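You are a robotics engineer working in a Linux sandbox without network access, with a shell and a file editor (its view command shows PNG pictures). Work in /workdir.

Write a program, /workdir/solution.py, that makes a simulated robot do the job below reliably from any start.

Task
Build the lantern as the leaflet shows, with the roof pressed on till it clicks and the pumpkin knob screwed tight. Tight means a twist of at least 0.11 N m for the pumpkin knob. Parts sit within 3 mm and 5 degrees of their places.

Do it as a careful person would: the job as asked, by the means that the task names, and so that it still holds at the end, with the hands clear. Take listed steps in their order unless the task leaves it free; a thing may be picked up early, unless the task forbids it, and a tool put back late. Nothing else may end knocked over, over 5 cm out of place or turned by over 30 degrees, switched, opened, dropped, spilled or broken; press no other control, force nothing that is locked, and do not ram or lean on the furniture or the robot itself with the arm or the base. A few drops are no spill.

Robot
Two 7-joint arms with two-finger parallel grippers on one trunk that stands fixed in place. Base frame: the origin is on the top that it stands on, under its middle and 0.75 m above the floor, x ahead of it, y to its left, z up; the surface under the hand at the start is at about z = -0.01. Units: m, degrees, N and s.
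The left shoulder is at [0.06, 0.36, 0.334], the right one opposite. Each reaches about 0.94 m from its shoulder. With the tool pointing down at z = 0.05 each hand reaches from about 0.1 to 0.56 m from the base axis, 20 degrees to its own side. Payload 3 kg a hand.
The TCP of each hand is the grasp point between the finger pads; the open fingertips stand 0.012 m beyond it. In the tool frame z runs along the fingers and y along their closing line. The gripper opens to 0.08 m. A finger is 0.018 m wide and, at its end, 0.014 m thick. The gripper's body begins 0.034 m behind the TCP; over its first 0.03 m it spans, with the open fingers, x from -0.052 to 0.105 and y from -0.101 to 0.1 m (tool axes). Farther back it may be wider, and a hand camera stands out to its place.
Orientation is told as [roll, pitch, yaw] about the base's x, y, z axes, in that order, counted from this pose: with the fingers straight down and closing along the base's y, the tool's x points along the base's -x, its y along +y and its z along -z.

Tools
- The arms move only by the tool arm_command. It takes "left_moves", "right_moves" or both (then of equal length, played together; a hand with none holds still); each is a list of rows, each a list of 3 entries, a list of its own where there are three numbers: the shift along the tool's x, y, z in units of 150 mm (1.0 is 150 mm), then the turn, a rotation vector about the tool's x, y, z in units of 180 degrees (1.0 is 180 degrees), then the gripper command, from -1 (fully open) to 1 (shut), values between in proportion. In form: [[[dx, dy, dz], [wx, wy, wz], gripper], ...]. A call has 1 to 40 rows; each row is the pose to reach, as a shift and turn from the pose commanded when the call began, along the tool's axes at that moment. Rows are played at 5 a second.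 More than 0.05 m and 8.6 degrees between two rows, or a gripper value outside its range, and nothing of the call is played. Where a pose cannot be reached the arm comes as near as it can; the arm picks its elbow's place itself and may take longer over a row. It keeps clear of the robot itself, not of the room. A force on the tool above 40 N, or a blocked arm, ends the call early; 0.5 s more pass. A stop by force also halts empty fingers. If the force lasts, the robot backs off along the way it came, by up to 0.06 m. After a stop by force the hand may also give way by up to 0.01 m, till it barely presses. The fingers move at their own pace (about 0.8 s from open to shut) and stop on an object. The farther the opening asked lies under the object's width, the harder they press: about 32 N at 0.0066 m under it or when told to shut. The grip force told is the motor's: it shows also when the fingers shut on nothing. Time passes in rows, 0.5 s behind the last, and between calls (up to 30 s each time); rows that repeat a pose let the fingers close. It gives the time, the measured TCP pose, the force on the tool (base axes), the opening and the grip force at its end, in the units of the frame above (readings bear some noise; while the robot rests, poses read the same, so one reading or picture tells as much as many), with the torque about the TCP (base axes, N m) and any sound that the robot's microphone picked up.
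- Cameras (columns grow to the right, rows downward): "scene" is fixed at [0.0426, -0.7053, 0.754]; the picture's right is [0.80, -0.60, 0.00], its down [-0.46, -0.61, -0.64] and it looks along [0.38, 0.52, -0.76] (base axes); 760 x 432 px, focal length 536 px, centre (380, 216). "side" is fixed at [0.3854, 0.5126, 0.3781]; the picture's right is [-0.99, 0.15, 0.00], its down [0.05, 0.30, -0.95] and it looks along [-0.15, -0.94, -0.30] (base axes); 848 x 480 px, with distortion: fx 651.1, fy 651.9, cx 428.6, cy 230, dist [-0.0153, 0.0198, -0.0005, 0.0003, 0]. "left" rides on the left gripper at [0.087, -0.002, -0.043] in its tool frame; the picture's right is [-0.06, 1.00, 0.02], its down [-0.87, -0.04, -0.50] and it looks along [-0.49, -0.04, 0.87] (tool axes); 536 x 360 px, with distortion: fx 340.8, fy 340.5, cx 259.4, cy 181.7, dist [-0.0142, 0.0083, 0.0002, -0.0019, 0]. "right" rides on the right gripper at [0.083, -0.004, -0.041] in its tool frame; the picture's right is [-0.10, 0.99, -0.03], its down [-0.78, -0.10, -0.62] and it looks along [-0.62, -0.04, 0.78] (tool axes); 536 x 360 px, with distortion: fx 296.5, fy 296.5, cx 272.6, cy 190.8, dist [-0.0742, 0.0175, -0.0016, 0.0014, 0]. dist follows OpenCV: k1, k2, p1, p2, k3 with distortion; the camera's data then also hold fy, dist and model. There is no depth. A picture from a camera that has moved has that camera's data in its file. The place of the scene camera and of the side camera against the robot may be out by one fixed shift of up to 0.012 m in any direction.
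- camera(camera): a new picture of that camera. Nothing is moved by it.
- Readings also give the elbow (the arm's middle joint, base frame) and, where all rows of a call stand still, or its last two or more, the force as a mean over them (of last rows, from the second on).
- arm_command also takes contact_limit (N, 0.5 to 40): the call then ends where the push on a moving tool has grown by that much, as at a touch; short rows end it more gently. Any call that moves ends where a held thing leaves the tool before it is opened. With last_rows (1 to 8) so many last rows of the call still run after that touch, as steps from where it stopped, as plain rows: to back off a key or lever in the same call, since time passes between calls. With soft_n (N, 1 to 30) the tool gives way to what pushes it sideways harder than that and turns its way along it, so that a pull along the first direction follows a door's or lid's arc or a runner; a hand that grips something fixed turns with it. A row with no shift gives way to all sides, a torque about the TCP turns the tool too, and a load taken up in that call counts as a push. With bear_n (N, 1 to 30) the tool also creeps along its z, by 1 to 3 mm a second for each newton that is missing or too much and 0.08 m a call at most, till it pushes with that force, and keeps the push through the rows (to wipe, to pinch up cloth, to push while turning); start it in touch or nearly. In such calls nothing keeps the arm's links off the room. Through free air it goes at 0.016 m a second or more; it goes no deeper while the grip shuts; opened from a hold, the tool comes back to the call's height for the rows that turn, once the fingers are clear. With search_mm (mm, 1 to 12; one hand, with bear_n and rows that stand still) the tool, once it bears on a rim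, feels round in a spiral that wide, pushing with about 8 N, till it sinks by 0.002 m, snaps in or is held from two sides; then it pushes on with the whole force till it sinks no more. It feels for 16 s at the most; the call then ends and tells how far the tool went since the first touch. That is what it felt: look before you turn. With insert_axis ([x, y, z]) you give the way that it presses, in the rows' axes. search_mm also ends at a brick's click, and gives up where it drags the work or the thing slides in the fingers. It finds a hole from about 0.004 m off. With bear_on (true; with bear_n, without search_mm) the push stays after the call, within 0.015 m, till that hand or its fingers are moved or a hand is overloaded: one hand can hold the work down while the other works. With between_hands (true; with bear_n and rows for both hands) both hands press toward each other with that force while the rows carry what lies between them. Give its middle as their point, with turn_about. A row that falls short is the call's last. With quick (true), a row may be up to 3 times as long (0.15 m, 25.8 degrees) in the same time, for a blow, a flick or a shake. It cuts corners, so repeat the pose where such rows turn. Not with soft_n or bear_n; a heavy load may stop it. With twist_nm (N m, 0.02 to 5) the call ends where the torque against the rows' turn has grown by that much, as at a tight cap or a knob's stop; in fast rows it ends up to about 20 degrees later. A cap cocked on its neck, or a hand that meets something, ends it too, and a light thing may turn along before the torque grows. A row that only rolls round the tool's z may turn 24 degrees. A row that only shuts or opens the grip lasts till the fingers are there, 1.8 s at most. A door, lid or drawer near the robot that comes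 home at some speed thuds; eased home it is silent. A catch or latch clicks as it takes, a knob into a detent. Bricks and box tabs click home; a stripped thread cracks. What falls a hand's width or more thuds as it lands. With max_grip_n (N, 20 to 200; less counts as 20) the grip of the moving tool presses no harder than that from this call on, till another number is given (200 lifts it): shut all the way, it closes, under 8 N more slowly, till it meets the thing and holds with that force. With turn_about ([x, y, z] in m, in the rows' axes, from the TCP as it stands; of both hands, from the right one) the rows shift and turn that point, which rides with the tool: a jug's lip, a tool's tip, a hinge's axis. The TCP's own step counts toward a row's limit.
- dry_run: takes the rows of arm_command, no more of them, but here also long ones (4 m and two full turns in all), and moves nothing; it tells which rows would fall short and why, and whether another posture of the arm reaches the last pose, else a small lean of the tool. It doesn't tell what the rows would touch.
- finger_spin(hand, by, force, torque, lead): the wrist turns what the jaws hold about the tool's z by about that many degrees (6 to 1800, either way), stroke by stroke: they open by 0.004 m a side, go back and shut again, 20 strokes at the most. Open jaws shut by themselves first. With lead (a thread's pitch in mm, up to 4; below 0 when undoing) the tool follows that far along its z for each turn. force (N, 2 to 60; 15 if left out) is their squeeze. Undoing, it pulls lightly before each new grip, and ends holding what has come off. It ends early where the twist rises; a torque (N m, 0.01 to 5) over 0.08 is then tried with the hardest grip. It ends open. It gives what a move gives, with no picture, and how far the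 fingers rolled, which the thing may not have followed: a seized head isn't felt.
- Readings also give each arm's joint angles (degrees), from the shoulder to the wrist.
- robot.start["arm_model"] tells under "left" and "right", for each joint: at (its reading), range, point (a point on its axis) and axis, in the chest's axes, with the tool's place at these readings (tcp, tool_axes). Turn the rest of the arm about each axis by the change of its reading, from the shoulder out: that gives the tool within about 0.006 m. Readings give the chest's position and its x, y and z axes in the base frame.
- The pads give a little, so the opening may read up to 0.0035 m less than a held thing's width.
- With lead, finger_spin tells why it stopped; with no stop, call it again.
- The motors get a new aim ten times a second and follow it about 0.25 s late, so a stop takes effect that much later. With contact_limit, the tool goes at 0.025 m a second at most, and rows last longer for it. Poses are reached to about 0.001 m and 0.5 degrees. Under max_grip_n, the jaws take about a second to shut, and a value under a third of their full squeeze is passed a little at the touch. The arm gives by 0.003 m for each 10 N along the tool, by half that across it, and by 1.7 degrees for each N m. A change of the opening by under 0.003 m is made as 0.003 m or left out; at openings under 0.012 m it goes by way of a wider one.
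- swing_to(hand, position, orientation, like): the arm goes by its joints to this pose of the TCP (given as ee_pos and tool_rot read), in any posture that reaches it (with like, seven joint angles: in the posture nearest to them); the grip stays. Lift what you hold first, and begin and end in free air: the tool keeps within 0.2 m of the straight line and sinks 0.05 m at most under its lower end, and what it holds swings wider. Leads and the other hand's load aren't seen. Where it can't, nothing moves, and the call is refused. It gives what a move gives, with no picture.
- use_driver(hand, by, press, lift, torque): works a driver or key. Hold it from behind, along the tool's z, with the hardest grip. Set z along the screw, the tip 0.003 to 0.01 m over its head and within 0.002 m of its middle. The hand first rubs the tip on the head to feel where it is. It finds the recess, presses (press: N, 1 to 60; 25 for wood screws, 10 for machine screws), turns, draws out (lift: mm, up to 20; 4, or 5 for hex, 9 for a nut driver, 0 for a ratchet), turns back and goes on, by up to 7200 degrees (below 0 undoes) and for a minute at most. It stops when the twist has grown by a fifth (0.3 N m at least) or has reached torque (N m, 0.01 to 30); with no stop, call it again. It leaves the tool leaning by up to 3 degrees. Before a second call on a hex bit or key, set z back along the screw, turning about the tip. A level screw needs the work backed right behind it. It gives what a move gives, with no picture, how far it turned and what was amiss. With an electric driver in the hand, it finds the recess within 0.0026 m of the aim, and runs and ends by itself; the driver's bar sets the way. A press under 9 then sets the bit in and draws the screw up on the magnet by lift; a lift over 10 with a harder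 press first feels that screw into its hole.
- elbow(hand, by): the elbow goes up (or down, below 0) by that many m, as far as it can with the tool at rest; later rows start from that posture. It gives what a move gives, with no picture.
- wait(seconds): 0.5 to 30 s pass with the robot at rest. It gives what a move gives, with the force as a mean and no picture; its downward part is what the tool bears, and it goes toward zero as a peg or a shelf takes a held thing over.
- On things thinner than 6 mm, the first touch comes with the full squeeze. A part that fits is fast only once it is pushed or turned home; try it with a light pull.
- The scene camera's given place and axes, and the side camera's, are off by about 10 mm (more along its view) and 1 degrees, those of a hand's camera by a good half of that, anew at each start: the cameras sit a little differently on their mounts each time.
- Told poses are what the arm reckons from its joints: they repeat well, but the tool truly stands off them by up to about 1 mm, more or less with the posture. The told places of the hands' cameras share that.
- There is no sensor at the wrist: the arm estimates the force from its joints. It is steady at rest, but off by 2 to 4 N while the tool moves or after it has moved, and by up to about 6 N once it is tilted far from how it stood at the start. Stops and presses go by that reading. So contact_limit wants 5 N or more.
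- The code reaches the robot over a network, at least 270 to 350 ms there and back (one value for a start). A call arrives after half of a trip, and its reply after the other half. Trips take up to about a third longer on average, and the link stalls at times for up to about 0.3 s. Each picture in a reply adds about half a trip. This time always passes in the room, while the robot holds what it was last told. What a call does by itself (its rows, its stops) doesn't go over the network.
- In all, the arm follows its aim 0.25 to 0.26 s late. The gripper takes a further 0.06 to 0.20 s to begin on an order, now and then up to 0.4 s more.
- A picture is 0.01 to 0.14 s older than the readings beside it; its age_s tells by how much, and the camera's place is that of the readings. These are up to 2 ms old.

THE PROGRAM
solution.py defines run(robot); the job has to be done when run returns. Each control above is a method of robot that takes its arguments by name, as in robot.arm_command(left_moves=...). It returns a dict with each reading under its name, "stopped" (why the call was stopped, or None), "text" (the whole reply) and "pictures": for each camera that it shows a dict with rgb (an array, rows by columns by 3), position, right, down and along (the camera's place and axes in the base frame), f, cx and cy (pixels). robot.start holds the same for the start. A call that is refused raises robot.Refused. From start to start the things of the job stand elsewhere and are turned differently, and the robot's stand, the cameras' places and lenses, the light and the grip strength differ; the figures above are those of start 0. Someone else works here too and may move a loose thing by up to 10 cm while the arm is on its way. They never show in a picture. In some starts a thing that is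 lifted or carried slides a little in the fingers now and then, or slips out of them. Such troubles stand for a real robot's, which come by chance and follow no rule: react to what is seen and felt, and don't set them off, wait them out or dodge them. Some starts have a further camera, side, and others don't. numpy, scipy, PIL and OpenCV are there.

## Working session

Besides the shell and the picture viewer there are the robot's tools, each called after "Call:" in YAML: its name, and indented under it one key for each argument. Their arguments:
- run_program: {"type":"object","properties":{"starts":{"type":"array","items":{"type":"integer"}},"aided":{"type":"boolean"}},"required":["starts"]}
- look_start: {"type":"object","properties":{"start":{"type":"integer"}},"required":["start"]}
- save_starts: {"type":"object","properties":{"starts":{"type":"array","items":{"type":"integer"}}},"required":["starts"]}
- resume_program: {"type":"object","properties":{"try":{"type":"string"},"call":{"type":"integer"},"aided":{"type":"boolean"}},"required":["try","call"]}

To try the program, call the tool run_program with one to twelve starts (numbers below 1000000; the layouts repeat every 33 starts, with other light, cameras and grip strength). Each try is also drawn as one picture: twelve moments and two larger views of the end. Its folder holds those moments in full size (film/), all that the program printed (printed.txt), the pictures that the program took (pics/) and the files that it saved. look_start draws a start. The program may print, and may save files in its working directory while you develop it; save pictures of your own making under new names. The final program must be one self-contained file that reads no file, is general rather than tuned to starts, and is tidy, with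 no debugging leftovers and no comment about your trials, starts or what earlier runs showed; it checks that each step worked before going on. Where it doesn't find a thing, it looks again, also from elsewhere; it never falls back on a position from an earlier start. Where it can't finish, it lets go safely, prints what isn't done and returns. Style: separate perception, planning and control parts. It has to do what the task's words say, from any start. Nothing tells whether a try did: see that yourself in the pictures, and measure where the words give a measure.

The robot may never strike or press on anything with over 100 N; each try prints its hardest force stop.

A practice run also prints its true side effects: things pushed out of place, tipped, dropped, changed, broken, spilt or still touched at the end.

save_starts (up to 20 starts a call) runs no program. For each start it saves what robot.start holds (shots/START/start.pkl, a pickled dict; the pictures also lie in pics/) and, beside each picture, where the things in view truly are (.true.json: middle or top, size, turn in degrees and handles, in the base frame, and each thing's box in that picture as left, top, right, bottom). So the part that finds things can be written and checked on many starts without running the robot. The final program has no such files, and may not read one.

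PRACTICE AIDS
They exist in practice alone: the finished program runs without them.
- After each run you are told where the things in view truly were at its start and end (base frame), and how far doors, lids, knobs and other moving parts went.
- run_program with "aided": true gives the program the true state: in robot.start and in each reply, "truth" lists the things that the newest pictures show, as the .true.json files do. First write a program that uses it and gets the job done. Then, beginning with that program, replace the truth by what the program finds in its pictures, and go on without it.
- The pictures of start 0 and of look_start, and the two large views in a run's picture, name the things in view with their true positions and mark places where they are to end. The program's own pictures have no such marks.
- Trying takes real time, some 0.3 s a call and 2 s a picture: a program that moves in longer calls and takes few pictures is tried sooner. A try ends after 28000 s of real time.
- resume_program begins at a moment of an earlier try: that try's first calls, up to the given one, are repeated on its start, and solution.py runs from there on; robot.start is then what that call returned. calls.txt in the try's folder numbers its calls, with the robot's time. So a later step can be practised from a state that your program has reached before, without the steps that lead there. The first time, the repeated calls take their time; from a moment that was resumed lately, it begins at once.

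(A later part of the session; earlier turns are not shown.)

Call:
run_program:
  starts: [10,12,14,16,20,24,5,27,0,4,6,9]
  aided: true

```text
start 10: the program ran to its end; ended at 1362 s after 826 calls; force stops 0; side effects: none; picture: runs/036_start10/film.png
truly, at the start (base frame, m): lantern frame middle [0.357, -0.206, 0.038], turned -120.0 degrees; battery candle middle [0.125, -0.452, 0.028], turned -62.0 degrees; orange pane middle [0.341, -0.033, 0.037], turned 87.0 degrees; green pane middle [0.433, -0.038, 0.037], turned -93.0 degrees; purple pane middle [0.392, -0.036, 0.037], turned 87.0 degrees; yellow pane middle [0.295, -0.031, 0.037], turned -93.0 degrees; lantern roof middle [0.347, -0.378, 0.023], turned 101.0 degrees; pumpkin knob middle [0.184, -0.254, 0.007], turned -102.0 degrees; lantern leaflet middle [0.584, -0.275, 0.125], turned -88.0 degrees; pane holder middle [0.366, -0.034, 0.001], turned -93.0 degrees; thumb knob middle [0.377, 0.14, 0.012], turned 112.0 degrees; green spider leg middle [0.329, 0.166, 0.025], turned -87.0 degrees; sweet dish middle [0.429, 0.213, 0.007], turned 93.0 degrees; green spider leg middle [0.287, 0.164, 0.025], turned -87.0 degrees; green spider leg middle [0.246, 0.162, 0.025], turned -87.0 degrees; green leg holder middle [0.265, 0.192, 0.005], turned -87.0 degrees
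truly, at the end (base frame, m): lantern frame middle [0.357, -0.207, 0.038], turned -128.0 degrees; battery candle middle [0.356, -0.208, 0.042], turned -111.0 degrees; orange pane middle [0.328, -0.245, 0.045], turned 143.0 degrees; green pane middle [0.395, -0.236, 0.045], turned -127.0 degrees; purple pane middle [0.386, -0.168, 0.045], turned 143.0 degrees; yellow pane middle [0.318, -0.178, 0.045], turned -127.0 degrees; lantern roof middle [0.357, -0.207, 0.108], turned 52.0 degrees; pumpkin knob middle [0.357, -0.207, 0.145], turned -20.0 degrees; lantern leaflet middle [0.584, -0.275, 0.125], turned -88.0 degrees; pane holder middle [0.366, -0.034, 0.001], turned -93.0 degrees; green spider leg middle [0.287, 0.164, 0.025], turned -87.0 degrees; skeleton arm middle [0.268, -0.571, 0.088], turned -87.0 degrees; thumb knob middle [0.377, 0.14, 0.012], turned 112.0 degrees; skeleton arm middle [0.224, -0.573, 0.088], turned -87.0 degrees; green spider leg middle [0.329, 0.166, 0.025], turned -87.0 degrees; skeleton leg middle [0.146, -0.557, 0.037], turned -87.0 degrees

start 12: the program ran to its end; ended at 1309 s after 780 calls; force stops 0; side effects: none; picture: runs/036_start12/film.png
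truly, at the start (base frame, m): lantern frame middle [0.236, -0.244, 0.039], turned 139.0 degrees; battery candle middle [0.406, -0.17, 0.029], turned 59.0 degrees; orange pane middle [0.342, -0.459, 0.038], turned 59.0 degrees; green pane middle [0.224, -0.388, 0.038], turned -121.0 degrees; purple pane middle [0.307, -0.437, 0.038], turned 59.0 degrees; yellow pane middle [0.263, -0.411, 0.038], turned -121.0 degrees; lantern roof middle [0.308, -0.027, 0.024], turned -113.0 degrees; pumpkin knob middle [0.362, -0.272, 0.008], turned -106.0 degrees; lantern leaflet middle [0.571, -0.306, 0.126], turned -101.0 degrees; pane holder middle [0.285, -0.424, 0.002], turned -121.0 degrees; skeleton arm middle [0.207, -0.585, 0.089], turned -96.0 degrees; thumb knob middle [0.416, 0.071, 0.013], turned 126.0 degrees; skeleton arm middle [0.163, -0.58, 0.089], turned -96.0 degrees; skeleton leaflet middle [0.383, -0.74, 0.126], turned -114.0 degrees; green spider leg middle [0.375, 0.136, 0.026], turned -96.0 degrees; sweet dish middle [0.48, 0.168, 0.008], turned 84.0 degrees
truly, at the end (base frame, m): lantern frame middle [0.237, -0.243, 0.039], turned 133.0 degrees; battery candle middle [0.237, -0.243, 0.043], turned 43.0 degrees; orange pane middle [0.202, -0.277, 0.046], turned -46.0 degrees; green pane middle [0.27, -0.278, 0.046], turned 44.0 degrees; purple pane middle [0.271, -0.21, 0.046], turned 134.0 degrees; yellow pane middle [0.203, -0.209, 0.046], turned -136.0 degrees; lantern roof middle [0.237, -0.243, 0.109], turned -46.0 degrees; pumpkin knob middle [0.237, -0.243, 0.146], turned -18.0 degrees; pane holder middle [0.284, -0.424, 0.002], turned -121.0 degrees; lantern leaflet middle [0.571, -0.306, 0.126], turned -101.0 degrees; skeleton arm middle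 [0.207, -0.585, 0.089], turned -96.0 degrees; skeleton arm middle [0.163, -0.58, 0.089], turned -96.0 degrees; skeleton leg middle [0.088, -0.553, 0.038], turned -96.0 degrees; skull middle [-0.023, -0.546, 0.016], turned -48.0 degrees; limb holder middle [0.162, -0.584, 0.028], turned -96.0 degrees; thumb knob middle [0.416, 0.071, 0.013], turned 126.0 degrees

start 14: the program ran to its end; ended at 1101 s after 683 calls; force stops 0; side effects: none; picture: runs/036_start14/film.png
truly, at the start (base frame, m): lantern frame middle [0.21, -0.252, 0.041], turned 44.0 degrees; battery candle middle [0.195, -0.062, 0.031], turned 79.0 degrees; orange pane middle [0.37, 0.016, 0.04], turned -111.0 degrees; green pane middle [0.324, 0.034, 0.04], turned -111.0 degrees; purple pane middle [0.281, 0.051, 0.04], turned -111.0 degrees; yellow pane middle [0.409, 0.001, 0.04], turned -111.0 degrees; lantern roof middle [0.385, -0.28, 0.026], turned -12.0 degrees; pumpkin knob middle [0.362, -0.066, 0.01], turned 91.0 degrees; skeleton arm middle [0.32, -0.498, 0.091], turned -83.0 degrees; skeleton arm middle [0.276, -0.503, 0.091], turned -83.0 degrees; skeleton leaflet middle [0.544, -0.63, 0.128], turned -84.0 degrees; lantern leaflet middle [0.608, -0.143, 0.128], turned -82.0 degrees; limb holder middle [0.276, -0.507, 0.03], turned -83.0 degrees; skeleton leg middle [0.203, -0.54, 0.04], turned -83.0 degrees; skeleton leg middle [0.197, -0.492, 0.04], turned -83.0 degrees; stone tomb middle [0.274, -0.651, 0.085], turned -64.0 degrees
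truly, at the end (base frame, m): lantern frame middle [0.212, -0.145, 0.041], turned 26.0 degrees; battery candle middle [0.211, -0.146, 0.045], turned 0.0 degrees; orange pane middle [0.168, -0.167, 0.048], turned -64.0 degrees; green pane middle [0.234, -0.189, 0.048], turned -154.0 degrees; purple pane middle [0.255, -0.123, 0.048], turned -64.0 degrees; yellow pane middle [0.19, -0.103, 0.048], turned -154.0 degrees; lantern roof middle [0.212, -0.145, 0.112], turned -63.0 degrees; pumpkin knob middle [0.212, -0.145, 0.148], turned 58.0 degrees; skeleton arm middle [0.32, -0.498, 0.091], turned -83.0 degrees; skeleton arm middle [0.276, -0.503, 0.091], turned -83.0 degrees; pane holder middle [0.347, 0.025, 0.004], turned -111.0 degrees; lantern leaflet middle [0.608, -0.143, 0.128], turned -82.0 degrees; limb holder middle [0.276, -0.507, 0.03], turned -83.0 degrees; skeleton leg middle [0.197, -0.492, 0.04], turned -83.0 degrees; skeleton leg middle [0.203, -0.54, 0.04], turned -83.0 degrees; skeleton leaflet middle [0.544, -0.63, 0.128], turned -84.0 degrees

start 16: the program ran to its end; ended at 2778 s after 1660 calls; force stops 0; side effects: none; picture: runs/036_start16/film.png
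truly, at the start (base frame, m): lantern frame middle [0.248, -0.222, 0.04], turned -66.0 degrees; battery candle middle [0.07, -0.231, 0.029], turned -66.0 degrees; orange pane middle [0.151, 0.012, 0.038], turned 83.0 degrees; green pane middle [0.197, 0.007, 0.038], turned -97.0 degrees; purple pane middle [0.288, -0.005, 0.038], turned -97.0 degrees; yellow pane middle [0.247, 0.0, 0.038], turned 83.0 degrees; lantern roof middle [0.307, -0.422, 0.025], turned -9.0 degrees; pumpkin knob middle [0.139, -0.474, 0.008], turned 54.0 degrees; skeleton arm middle [0.192, -0.564, 0.089], turned -96.0 degrees; skeleton arm middle [0.148, -0.56, 0.089], turned -96.0 degrees; lantern leaflet middle [0.524, -0.28, 0.126], turned -96.0 degrees; limb holder middle [0.147, -0.564, 0.029], turned -96.0 degrees; thumb knob middle [0.463, 0.047, 0.013], turned 72.0 degrees; skeleton leaflet middle [0.319, -0.76, 0.126], turned -104.0 degrees; skeleton leg middle [0.073, -0.532, 0.038], turned -96.0 degrees; skeleton leg middle [0.068, -0.579, 0.038], turned -96.0 degrees
truly, at the end (base frame, m): lantern frame middle [0.248, -0.222, 0.04], turned -66.0 degrees; battery candle middle [0.248, -0.223, 0.043], turned -147.0 degrees; orange pane middle [0.204, -0.242, 0.046], turned -66.0 degrees; green pane middle [0.267, -0.266, 0.046], turned -156.0 degrees; purple pane middle [0.291, -0.202, 0.046], turned -66.0 degrees; yellow pane middle [0.229, -0.179, 0.046], turned 24.0 degrees; lantern roof middle [0.248, -0.222, 0.11], turned -156.0 degrees; pumpkin knob middle [0.177, -0.43, 0.008], turned 52.0 degrees; skeleton arm middle [0.145, -0.561, 0.09], turned -96.0 degrees; skeleton leg middle [0.067, -0.581, 0.038], turned -96.0 degrees; skeleton arm middle [0.19, -0.566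, 0.089], turned -96.0 degrees; skeleton leg middle [0.072, -0.534, 0.038], turned -96.0 degrees; stone tomb middle [0.079, -0.754, 0.083], turned -104.0 degrees; limb holder middle [0.146, -0.566, 0.029], turned -96.0 degrees; green spider leg middle [0.239, 0.169, 0.026], turned -96.0 degrees; green spider leg middle [0.281, 0.164, 0.026], turned -96.0 degrees

start 20: the program ran to its end; ended at 2404 s after 1268 calls; force stops 6, the hardest at 61 N; side effects: none; picture: runs/036_start20/film.png
truly, at the start (base frame, m): lantern frame middle [0.301, -0.258, 0.045], turned -101.0 degrees; battery candle middle [0.266, -0.371, 0.035], turned 13.0 degrees; orange pane middle [0.159, -0.047, 0.044], turned 76.0 degrees; green pane middle [0.293, -0.08, 0.044], turned -104.0 degrees; purple pane middle [0.204, -0.058, 0.044], turned -104.0 degrees; yellow pane middle [0.253, -0.07, 0.044], turned 76.0 degrees; lantern roof middle [0.292, -0.474, 0.03], turned -86.0 degrees; pumpkin knob middle [0.077, -0.473, 0.014], turned -33.0 degrees; skeleton arm middle [0.266, -0.631, 0.095], turned -83.0 degrees; skeleton arm middle [0.223, -0.636, 0.095], turned -83.0 degrees; skeleton leaflet middle [0.483, -0.738, 0.132], turned -97.0 degrees; limb holder middle [0.223, -0.64, 0.034], turned -83.0 degrees; thumb knob middle [0.317, 0.028, 0.019], turned 137.0 degrees; lantern leaflet middle [0.559, -0.286, 0.132], turned -89.0 degrees; skeleton leg middle [0.144, -0.626, 0.044], turned -83.0 degrees; sweet dish middle [0.37, 0.163, 0.014], turned 97.0 degrees
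truly, at the end (base frame, m): lantern frame middle [0.301, -0.259, 0.045], turned -101.0 degrees; battery candle middle [0.302, -0.26, 0.049], turned 16.0 degrees; orange pane middle [0.292, -0.307, 0.052], turned 169.0 degrees; green pane middle [0.348, -0.269, 0.052], turned -101.0 degrees; purple pane middle [0.311, -0.213, 0.052], turned 169.0 degrees; yellow pane middle [0.255, -0.251, 0.052], turned 79.0 degrees; lantern roof middle [0.301, -0.259, 0.116], turned -11.0 degrees; pumpkin knob middle [0.423, 0.007, 0.012], turned 141.0 degrees; thumb knob middle [0.317, 0.028, 0.019], turned 137.0 degrees; sweet dish middle [0.37, 0.163, 0.014], turned 97.0 degrees; green spider leg middle [0.274, 0.109, 0.032], turned -83.0 degrees; pane holder middle [0.265, -0.072, 0.008], turned -103.0 degrees; green spider leg middle [0.233, 0.104, 0.032], turned -83.0 degrees; skeleton arm middle [0.266, -0.631, 0.095], turned -83.0 degrees; green spider leg middle [0.191, 0.099, 0.032], turned -83.0 degrees; green leg holder middle [0.208, 0.129, 0.012], turned -83.0 degrees

start 24: the program ran to its end; ended at 1135 s after 724 calls; force stops 0; side effects: none; picture: runs/036_start24/film.png
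truly, at the start (base frame, m): lantern frame middle [0.277, -0.111, 0.044], turned -94.0 degrees; battery candle middle [0.18, -0.289, 0.033], turned 2.0 degrees; orange pane middle [0.361, -0.301, 0.042], turned -81.0 degrees; green pane middle [0.309, -0.31, 0.042], turned -81.0 degrees; purple pane middle [0.263, -0.317, 0.042], turned -81.0 degrees; yellow pane middle [0.4, -0.295, 0.042], turned -81.0 degrees; lantern roof middle [0.203, 0.057, 0.029], turned 95.0 degrees; pumpkin knob middle [0.256, -0.426, 0.012], turned 169.0 degrees; skeleton leaflet middle [0.428, -0.633, 0.13], turned -111.0 degrees; skeleton arm middle [0.221, -0.494, 0.093], turned -94.0 degrees; skeleton arm middle [0.177, -0.49, 0.093], turned -94.0 degrees; lantern leaflet middle [0.589, -0.147, 0.13], turned -89.0 degrees; limb holder middle [0.176, -0.494, 0.033], turned -94.0 degrees; skeleton leg middle [0.098, -0.512, 0.042], turned -94.0 degrees; skeleton leg middle [0.102, -0.465, 0.042], turned -94.0 degrees; pane holder middle [0.334, -0.306, 0.007], turned -81.0 degrees
truly, at the end (base frame, m): lantern frame middle [0.278, -0.111, 0.044], turned -101.0 degrees; battery candle middle [0.277, -0.111, 0.047], turned 52.0 degrees; orange pane middle [0.231, -0.101, 0.05], turned -101.0 degrees; green pane middle [0.269, -0.158, 0.05], turned 169.0 degrees; purple pane middle [0.325, -0.119, 0.05], turned -101.0 degrees; yellow pane middle [0.287, -0.063, 0.05], turned 169.0 degrees; lantern roof middle [0.278, -0.111, 0.114], turned 79.0 degrees; pumpkin knob middle [0.278, -0.111, 0.151], turned -157.0 degrees; pane holder middle [0.334, -0.306, 0.007], turned -81.0 degrees; lantern leaflet middle [0.589, -0.147, 0.13], turned -89.0 degrees; skeleton leg middle [0.102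, -0.465, 0.042], turned -94.0 degrees; skeleton arm middle [0.177, -0.49, 0.093], turned -94.0 degrees; skeleton leg middle [0.098, -0.512, 0.042], turned -94.0 degrees; green spider leg middle [0.289, 0.237, 0.03], turned -94.0 degrees; green spider leg middle [0.33, 0.234, 0.03], turned -94.0 degrees; skull middle [-0.028, -0.507, 0.021], turned -141.0 degrees

start 5: the program ran to its end; ended at 1114 s after 715 calls; force stops 0; side effects: none; picture: runs/036_start5/film.png
truly, at the start (base frame, m): lantern frame middle [0.308, -0.135, 0.043], turned -121.0 degrees; battery candle middle [0.16, -0.119, 0.033], turned -59.0 degrees; orange pane middle [0.353, -0.309, 0.042], turned -98.0 degrees; green pane middle [0.262, -0.295, 0.042], turned 82.0 degrees; purple pane middle [0.303, -0.301, 0.042], turned -98.0 degrees; yellow pane middle [0.399, -0.316, 0.042], turned 82.0 degrees; lantern roof middle [0.222, 0.061, 0.028], turned -7.0 degrees; pumpkin knob middle [0.117, -0.191, 0.012], turned 132.0 degrees; lantern leaflet middle [0.571, -0.126, 0.13], turned -97.0 degrees; skeleton arm middle [0.266, -0.47, 0.093], turned -90.0 degrees; skeleton arm middle [0.222, -0.471, 0.093], turned -90.0 degrees; skeleton leaflet middle [0.422, -0.663, 0.13], turned -94.0 degrees; limb holder middle [0.221, -0.475, 0.032], turned -90.0 degrees; skeleton leg middle [0.145, -0.499, 0.042], turned -90.0 degrees; thumb knob middle [0.452, 0.15, 0.017], turned 57.0 degrees; skeleton leg middle [0.144, -0.451, 0.042], turned -90.0 degrees
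truly, at the end (base frame, m): lantern frame middle [0.308, -0.134, 0.043], turned -134.0 degrees; battery candle middle [0.307, -0.134, 0.047], turned -118.0 degrees; orange pane middle [0.274, -0.169, 0.05], turned -44.0 degrees; green pane middle [0.342, -0.167, 0.05], turned 46.0 degrees; purple pane middle [0.341, -0.099, 0.05], turned 136.0 degrees; yellow pane middle [0.273, -0.101, 0.05], turned 46.0 degrees; lantern roof middle [0.308, -0.134, 0.113], turned -134.0 degrees; pumpkin knob middle [0.308, -0.134, 0.15], turned 136.0 degrees; pane holder middle [0.329, -0.305, 0.006], turned 81.0 degrees; lantern leaflet middle [0.571, -0.126, 0.13], turned -97.0 degrees; skeleton leg middle [0.144, -0.451, 0.042], turned -90.0 degrees; skeleton arm middle [0.222, -0.471, 0.093], turned -90.0 degrees; skeleton leg middle [0.145, -0.499, 0.042], turned -90.0 degrees; skeleton arm middle [0.266, -0.47, 0.093], turned -90.0 degrees; thumb knob middle [0.452, 0.15, 0.017], turned 57.0 degrees; limb holder middle [0.221, -0.475, 0.032], turned -90.0 degrees

start 27: the program ran to its end; ended at 1465 s after 789 calls; force stops 0; side effects: none; picture: runs/036_start27/film.png
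truly, at the start (base frame, m): lantern frame middle [0.291, -0.127, 0.038], turned -98.0 degrees; battery candle middle [0.174, -0.101, 0.028], turned 24.0 degrees; orange pane middle [0.271, -0.321, 0.037], turned 98.0 degrees; green pane middle [0.367, -0.308, 0.037], turned 98.0 degrees; purple pane middle [0.317, -0.315, 0.037], turned -82.0 degrees; yellow pane middle [0.408, -0.303, 0.037], turned -82.0 degrees; lantern roof middle [0.243, 0.055, 0.023], turned 87.0 degrees; pumpkin knob middle [0.156, -0.254, 0.007], turned 15.0 degrees; lantern leaflet middle [0.562, -0.181, 0.125], turned -88.0 degrees; skeleton leaflet middle [0.397, -0.63, 0.125], turned -115.0 degrees; skeleton arm middle [0.22, -0.493, 0.088], turned -90.0 degrees; skeleton arm middle [0.176, -0.493, 0.088], turned -90.0 degrees; thumb knob middle [0.387, 0.143, 0.012], turned 44.0 degrees; limb holder middle [0.175, -0.497, 0.027], turned -90.0 degrees; pane holder middle [0.342, -0.312, 0.001], turned -82.0 degrees; skeleton leg middle [0.099, -0.521, 0.037], turned -90.0 degrees
truly, at the end (base frame, m): lantern frame middle [0.29, -0.127, 0.038], turned -108.0 degrees; battery candle middle [0.289, -0.127, 0.042], turned 50.0 degrees; orange pane middle [0.275, -0.173, 0.045], turned -18.0 degrees; green pane middle [0.336, -0.141, 0.045], turned 72.0 degrees; purple pane middle [0.304, -0.081, 0.045], turned -18.0 degrees; yellow pane middle [0.244, -0.112, 0.045], turned 72.0 degrees; lantern roof middle [0.29, -0.127, 0.109], turned -18.0 degrees; pumpkin knob middle [0.29, -0.127, 0.145], turned -32.0 degrees; thumb knob middle [0.387, 0.143, 0.012], turned 44.0 degrees; green spider leg middle [0.31, 0.242, 0.025], turned -90.0 degrees; green spider leg middle [0.268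, 0.242, 0.025], turned -90.0 degrees; green spider leg middle [0.226, 0.241, 0.025], turned -90.0 degrees; lantern leaflet middle [0.562, -0.181, 0.125], turned -88.0 degrees; pane holder middle [0.342, -0.312, 0.001], turned -82.0 degrees; green spider leg middle [0.184, 0.241, 0.025], turned -90.0 degrees; green leg holder middle [0.247, 0.27, 0.005], turned -90.0 degrees

start 0: the program ran to its end; ended at 1267 s after 741 calls; force stops 0; side effects: none; picture: runs/036_start0/film.png
truly, at the start (base frame, m): lantern frame middle [0.293, -0.24, 0.036], turned -95.0 degrees; battery candle middle [0.054, -0.24, 0.026], turned -137.0 degrees; orange pane middle [0.349, 0.002, 0.035], turned 125.0 degrees; green pane middle [0.273, -0.05, 0.035], turned -55.0 degrees; purple pane middle [0.236, -0.076, 0.035], turned -55.0 degrees; yellow pane middle [0.315, -0.021, 0.035], turned 125.0 degrees; lantern roof middle [0.233, -0.436, 0.021], turned -85.0 degrees; pumpkin knob middle [0.328, -0.361, 0.005], turned -142.0 degrees; lantern leaflet middle [0.586, -0.286, 0.123], turned -97.0 degrees; thumb knob middle [0.406, 0.062, 0.01], turned 81.0 degrees; pane holder middle [0.294, -0.036, -0.001], turned -55.0 degrees; green spider leg middle [0.375, 0.139, 0.023], turned -95.0 degrees; sweet dish middle [0.481, 0.188, 0.005], turned 85.0 degrees; green spider leg middle [0.333, 0.142, 0.023], turned -95.0 degrees
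truly, at the end (base frame, m): lantern frame middle [0.294, -0.239, 0.036], turned -104.0 degrees; battery candle middle [0.294, -0.238, 0.04], turned 150.0 degrees; orange pane middle [0.247, -0.228, 0.043], turned 77.0 degrees; green pane middle [0.283, -0.286, 0.043], turned 167.0 degrees; purple pane middle [0.341, -0.25, 0.043], turned -104.0 degrees; yellow pane middle [0.305, -0.192, 0.043], turned -14.0 degrees; lantern roof middle [0.294, -0.239, 0.107], turned -14.0 degrees; pumpkin knob middle [0.294, -0.239, 0.143], turned -17.0 degrees; lantern leaflet middle [0.586, -0.286, 0.123], turned -97.0 degrees; pane holder middle [0.294, -0.035, -0.001], turned -55.0 degrees; skeleton arm middle [0.217, -0.584, 0.086], turned -95.0 degrees; thumb knob middle [0.406, 0.062, 0.01], turned 81.0 degrees; skeleton arm middle [0.173, -0.581, 0.086], turned -95.0 degrees; skeleton leg middle [0.098, -0.554, 0.035], turned -95.0 degrees; limb holder middle [0.172, -0.585, 0.025], turned -95.0 degrees; green spider leg middle [0.333, 0.142, 0.023], turned -95.0 degrees

start 4: the program ran to its end; ended at 1232 s after 724 calls; force stops 0; side effects: none; picture: runs/036_start4/film.png
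truly, at the start (base frame, m): lantern frame middle [0.303, -0.341, 0.041], turned 154.0 degrees; battery candle middle [0.123, -0.211, 0.03], turned -148.0 degrees; orange pane middle [0.38, -0.154, 0.039], turned 64.0 degrees; green pane middle [0.297, -0.114, 0.039], turned -116.0 degrees; purple pane middle [0.255, -0.094, 0.039], turned -116.0 degrees; yellow pane middle [0.342, -0.136, 0.039], turned 64.0 degrees; lantern roof middle [0.319, -0.567, 0.026], turned -111.0 degrees; pumpkin knob middle [0.117, -0.459, 0.009], turned 154.0 degrees; lantern leaflet middle [0.537, -0.37, 0.127], turned -90.0 degrees; skeleton arm middle [0.179, -0.692, 0.09], turned -96.0 degrees; thumb knob middle [0.463, -0.077, 0.014], turned 128.0 degrees; skeleton arm middle [0.136, -0.688, 0.09], turned -96.0 degrees; skeleton leaflet middle [0.361, -0.863, 0.127], turned -121.0 degrees; limb holder middle [0.135, -0.691, 0.03], turned -96.0 degrees; sweet dish middle [0.456, 0.093, 0.009], turned 94.0 degrees; green spider leg middle [0.355, 0.027, 0.027], turned -96.0 degrees
truly, at the end (base frame, m): lantern frame middle [0.304, -0.341, 0.041], turned 148.0 degrees; orange pane middle [0.279, -0.382, 0.047], turned -32.0 degrees; green pane middle [0.345, -0.366, 0.047], turned -122.0 degrees; purple pane middle [0.329, -0.3, 0.047], turned -32.0 degrees; yellow pane middle [0.263, -0.316, 0.047], turned 58.0 degrees; lantern roof middle [0.304, -0.341, 0.111], turned -32.0 degrees; pumpkin knob middle [0.304, -0.341, 0.148], turned -178.0 degrees; skeleton arm middle [0.179, -0.692, 0.09], turned -96.0 degrees; skeleton arm middle [0.136, -0.688, 0.09], turned -96.0 degrees; lantern leaflet middle [0.537, -0.37, 0.127], turned -90.0 degrees; limb holder middle [0.135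, -0.691, 0.03], turned -96.0 degrees; skeleton leg middle [0.061, -0.659, 0.039], turned -96.0 degrees; pane holder middle [0.319, -0.124, 0.004], turned -115.0 degrees; skeleton leg middle [0.056, -0.707, 0.039], turned -96.0 degrees; skeleton leaflet middle [0.361, -0.863, 0.127], turned -121.0 degrees; thumb knob middle [0.463, -0.077, 0.014], turned 128.0 degrees

start 6: the program ran to its end; ended at 1629 s after 871 calls; force stops 0; side effects: none; picture: runs/036_start6/film.png
truly, at the start (base frame, m): lantern frame middle [0.357, -0.325, 0.037], turned -130.0 degrees; battery candle middle [0.176, -0.439, 0.027], turned -105.0 degrees; orange pane middle [0.243, -0.536, 0.036], turned 87.0 degrees; green pane middle [0.339, -0.541, 0.036], turned 87.0 degrees; purple pane middle [0.289, -0.539, 0.036], turned -93.0 degrees; yellow pane middle [0.381, -0.544, 0.036], turned -93.0 degrees; lantern roof middle [0.297, -0.146, 0.022], turned -92.0 degrees; pumpkin knob middle [0.065, -0.478, 0.006], turned 48.0 degrees; skeleton arm middle [0.279, -0.69, 0.087], turned -86.0 degrees; pane holder middle [0.314, -0.54, 0.0], turned -93.0 degrees; thumb knob middle [0.424, -0.017, 0.011], turned 82.0 degrees; skeleton arm middle [0.235, -0.693, 0.087], turned -86.0 degrees; green spider leg middle [0.325, 0.048, 0.024], turned -86.0 degrees; sweet dish middle [0.424, 0.098, 0.006], turned 94.0 degrees; limb holder middle [0.235, -0.697, 0.026], turned -86.0 degrees; lantern leaflet middle [0.579, -0.281, 0.124], turned -94.0 degrees
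truly, at the end (base frame, m): lantern frame middle [0.357, -0.325, 0.037], turned -130.0 degrees; battery candle middle [0.357, -0.325, 0.041], turned 112.0 degrees; orange pane middle [0.326, -0.362, 0.044], turned 140.0 degrees; green pane middle [0.394, -0.356, 0.044], turned -130.0 degrees; purple pane middle [0.387, -0.288, 0.044], turned -40.0 degrees; yellow pane middle [0.32, -0.295, 0.044], turned 50.0 degrees; lantern roof middle [0.357, -0.325, 0.108], turned -130.0 degrees; pumpkin knob middle [0.269, -0.089, 0.006], turned -65.0 degrees; green spider leg middle [0.241, 0.043, 0.024], turned -86.0 degrees; green spider leg middle [0.283, 0.046, 0.024], turned -86.0 degrees; green spider leg middle [0.199, 0.04, 0.024], turned -86.0 degrees; green spider leg middle [0.325, 0.048, 0.024], turned -86.0 degrees; green leg holder middle [0.26, 0.072, 0.004], turned -86.0 degrees; thumb knob middle [0.424, -0.017, 0.011], turned 82.0 degrees; sweet dish middle [0.424, 0.098, 0.006], turned 94.0 degrees; spider body middle [0.259, 0.227, 0.017], turned -143.0 degrees

start 9: the program ran to its end; ended at 1113 s after 678 calls; force stops 0; side effects: none; picture: runs/036_start9/film.png
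truly, at the start (base frame, m): lantern frame middle [0.409, -0.189, 0.04], turned 75.0 degrees; battery candle middle [0.335, -0.371, 0.03], turned 93.0 degrees; orange pane middle [0.324, 0.011, 0.039], turned 123.0 degrees; green pane middle [0.366, 0.038, 0.039], turned 123.0 degrees; purple pane middle [0.285, -0.014, 0.039], turned -57.0 degrees; yellow pane middle [0.401, 0.061, 0.039], turned -57.0 degrees; lantern roof middle [0.175, -0.213, 0.025], turned 173.0 degrees; pumpkin knob middle [0.386, -0.412, 0.009], turned 55.0 degrees; lantern leaflet middle [0.592, -0.126, 0.127], turned -84.0 degrees; skeleton arm middle [0.285, -0.547, 0.09], turned -88.0 degrees; thumb knob middle [0.415, 0.145, 0.014], turned 134.0 degrees; pane holder middle [0.345, 0.025, 0.003], turned -57.0 degrees; skeleton arm middle [0.241, -0.549, 0.09], turned -88.0 degrees; skeleton leaflet middle [0.503, -0.665, 0.127], turned -84.0 degrees; green spider leg middle [0.35, 0.19, 0.027], turned -88.0 degrees; limb holder middle [0.241, -0.553, 0.029], turned -88.0 degrees
truly, at the end (base frame, m): lantern frame middle [0.409, -0.189, 0.04], turned 62.0 degrees; battery candle middle [0.409, -0.19, 0.044], turned 170.0 degrees; orange pane middle [0.387, -0.232, 0.047], turned -28.0 degrees; green pane middle [0.452, -0.212, 0.047], turned 62.0 degrees; purple pane middle [0.431, -0.147, 0.047], turned -28.0 degrees; yellow pane middle [0.366, -0.167, 0.047], turned -118.0 degrees; lantern roof middle [0.409, -0.189, 0.11], turned 152.0 degrees; pumpkin knob middle [0.409, -0.189, 0.147], turned 27.0 degrees; lantern leaflet middle [0.592, -0.126, 0.127], turned -84.0 degrees; pane holder middle [0.345, 0.025, 0.003], turned -57.0 degrees; green spider leg middle [0.224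, 0.185, 0.027], turned -88.0 degrees; green spider leg middle [0.266, 0.187, 0.027], turned -88.0 degrees; thumb knob middle [0.415, 0.145, 0.014], turned 134.0 degrees; green spider leg middle [0.308, 0.188, 0.027], turned -88.0 degrees; skeleton arm middle [0.285, -0.547, 0.09], turned -88.0 degrees; green spider leg middle [0.35, 0.19, 0.027], turned -88.0 degrees
```

```bash
cd /workdir && ./dg | cut -c1-1100
```

```text
start0 [candle@2] !the candle was not where it had been@73 <the held thing left the tool@94> SLIP candle [  86. -183.   57.]@96 !the candle slipped out of the fingers@97 [yellow@156] [purple@213] [green@253] [orange@312] [roof@349] ~'snap'}@440 [knob@446] ref@466 The lantern is built.@741
start4 [candle@2] !the candle was not where it had been@72 [yellow@128] [purple@189] [green@231] [orange@274] [roof@320] ~'snap'}@381 [knob@387] !the right hand did not get hold of the knob@400 The lantern is built.@724
start5 [candle@2] [yellow@107] [purple@154] [green@212] [orange@262] [roof@320] ~'snap'}@380 [knob@386] The lantern is built.@715
start6 [candle@2] [yellow@131] [purple@192] <the held thing left the tool@203> SLIP purple pane [ 291. -549.   41.]@205 !the purple pane slipped out of the fingers@206 !the right hand did not get hold of the purple pane@227 [green@290] [orange@346] [roof@390] <the held thing left the tool@403> !a swing fell short: stopped (left hand): the held thing left the tool; the commanded pose is now the measured@403 SLIP roof [ 406. -135.  134.]@405 !the roof slipped out of the fingers@406 ~'snap'}@471 [knob@477] <the held thing left the tool@495> !a swing fell short: stopped (right hand): the held thing left the tool; the commanded pose is now the measure@495 SLIP knob [ 172. -534.  190.]@497 !the knob slipped out of the fingers@498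 <the held thing left the tool@548> SLIP knob [ 320. -141.   63.]@550 !the knob slipped out of the fingers@551 !the knob was not where it had been@597 !the knob was not where it had been@621 !the knob was not where it had been@650 !the knob was not where it had been@664 !the knob was not where it had been@676 !the knob was not where it had been@688 !the knob was no
start9 [candle@2] [yellow@115] [purple@164] [green@224] [orange@269] [roof@314] ~'snap'}@375 [knob@381] The lantern is built.@678
start10 [candle@2] !neither hand has room to get the candle to its seat@66 !neither hand has room to get the candle to its seat@66 !neither hand has room to get the candle to its seat@133 !the candle was not where it had been@164 !the right arm cannot go on from this posture@182 [yellow@254] [purple@298] [green@354] [orange@398] [roof@434] ~'snap'}@491 [knob@497] ref@535 The lantern is built.@826
start12 [candle@2] [yellow@111] [purple@166] [green@220] [orange@309] [roof@359] ref@382 ~'snap'}@418 [knob@424] The lantern is built.@780
start14 [candle@2] ref@83 [yellow@122] [purple@175] [green@220] ref@231 [orange@272] [roof@338] ~'snap'}@383 [knob@389] The lantern is built.@683
start16 [candle@2] [yellow@127] [purple@172] [green@226] [orange@266] [roof@355] ref@393 ~'snap'}@429 [knob@435] !neither hand has room to get the knob to its seat@435 !the right hand did not get hold of the knob@448 !the right hand did not get hold of the knob@463 !neither hand has room to get the knob to its seat@470 !the right hand did not get hold of the knob@478 !neither hand has room to get the knob to its seat@511 !neither hand has room to get the knob to its seat@511 !neither hand has room to get the knob to its seat@574 !neither hand has room to get the knob to its seat@638 !neither hand has room to get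 the knob to its seat@704 !neither hand has room to get the knob to its seat@768 !neither hand has room to get the knob to its seat@828 !neither hand has room to get the knob to its seat@891 !neither hand has room to get the knob to its seat@958 !neither hand has room to get the knob to its seat@1022 !neither hand has room to get the knob to its seat@1089 !neither hand has room to get the knob to its seat@1153 !neither hand has room to get the knob to its seat@1213 !neither ha
start20 [candle@2] [yellow@121] ref@139 [purple@184] [green@229] ref@245 [orange@276] !the orange pane was not where it had been@294 [roof@355] ~'snap'}@439 [knob@445] !the right arm cannot go on from this posture@456 !the right arm cannot go on from this posture@464 !the right arm cannot go on from this posture@475 !the right arm cannot go on from this posture@485 !the right arm cannot go on from this posture@493 ref@497 !the right arm cannot go on from this posture@504 !the right arm cannot go on from this posture@512 !the right arm cannot go on from this posture@519 <the force on the tool passed@567> !the knob was not where it had been@635 !the knob was not where it had been@654 !the knob was not where it had been@673 !the knob was not where it had been@694 !the knob was not where it had been@713 <the force on the tool passed@774> <the force on the tool passed@834> <the force on the tool passed@870> <the force on the tool passed@910> <the force on the tool passed@958> !the knob was not where it had been@993 !the knob was not where it had been@1196 !the knob has shifted@1209 !the k
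start24 [candle@2] [yellow@123] [purple@177] [green@238] [orange@283] [roof@321] ~'snap'}@382 [knob@388] ref@436 The lantern is built.@724
start27 [candle@2] !the right arm finds no way@74 !the candle was not where it had been@81 ref@104 [yellow@135] !the left arm finds no way@138 !the left arm finds no way@139 !the left arm finds no way@140 !the left arm finds no way@141 !the left arm finds no way@142 !the left arm finds no way@143 [purple@203] [green@266] [orange@315] [roof@368] ~'snap'}@430 [knob@436] ref@455 The lantern is built.@789
```

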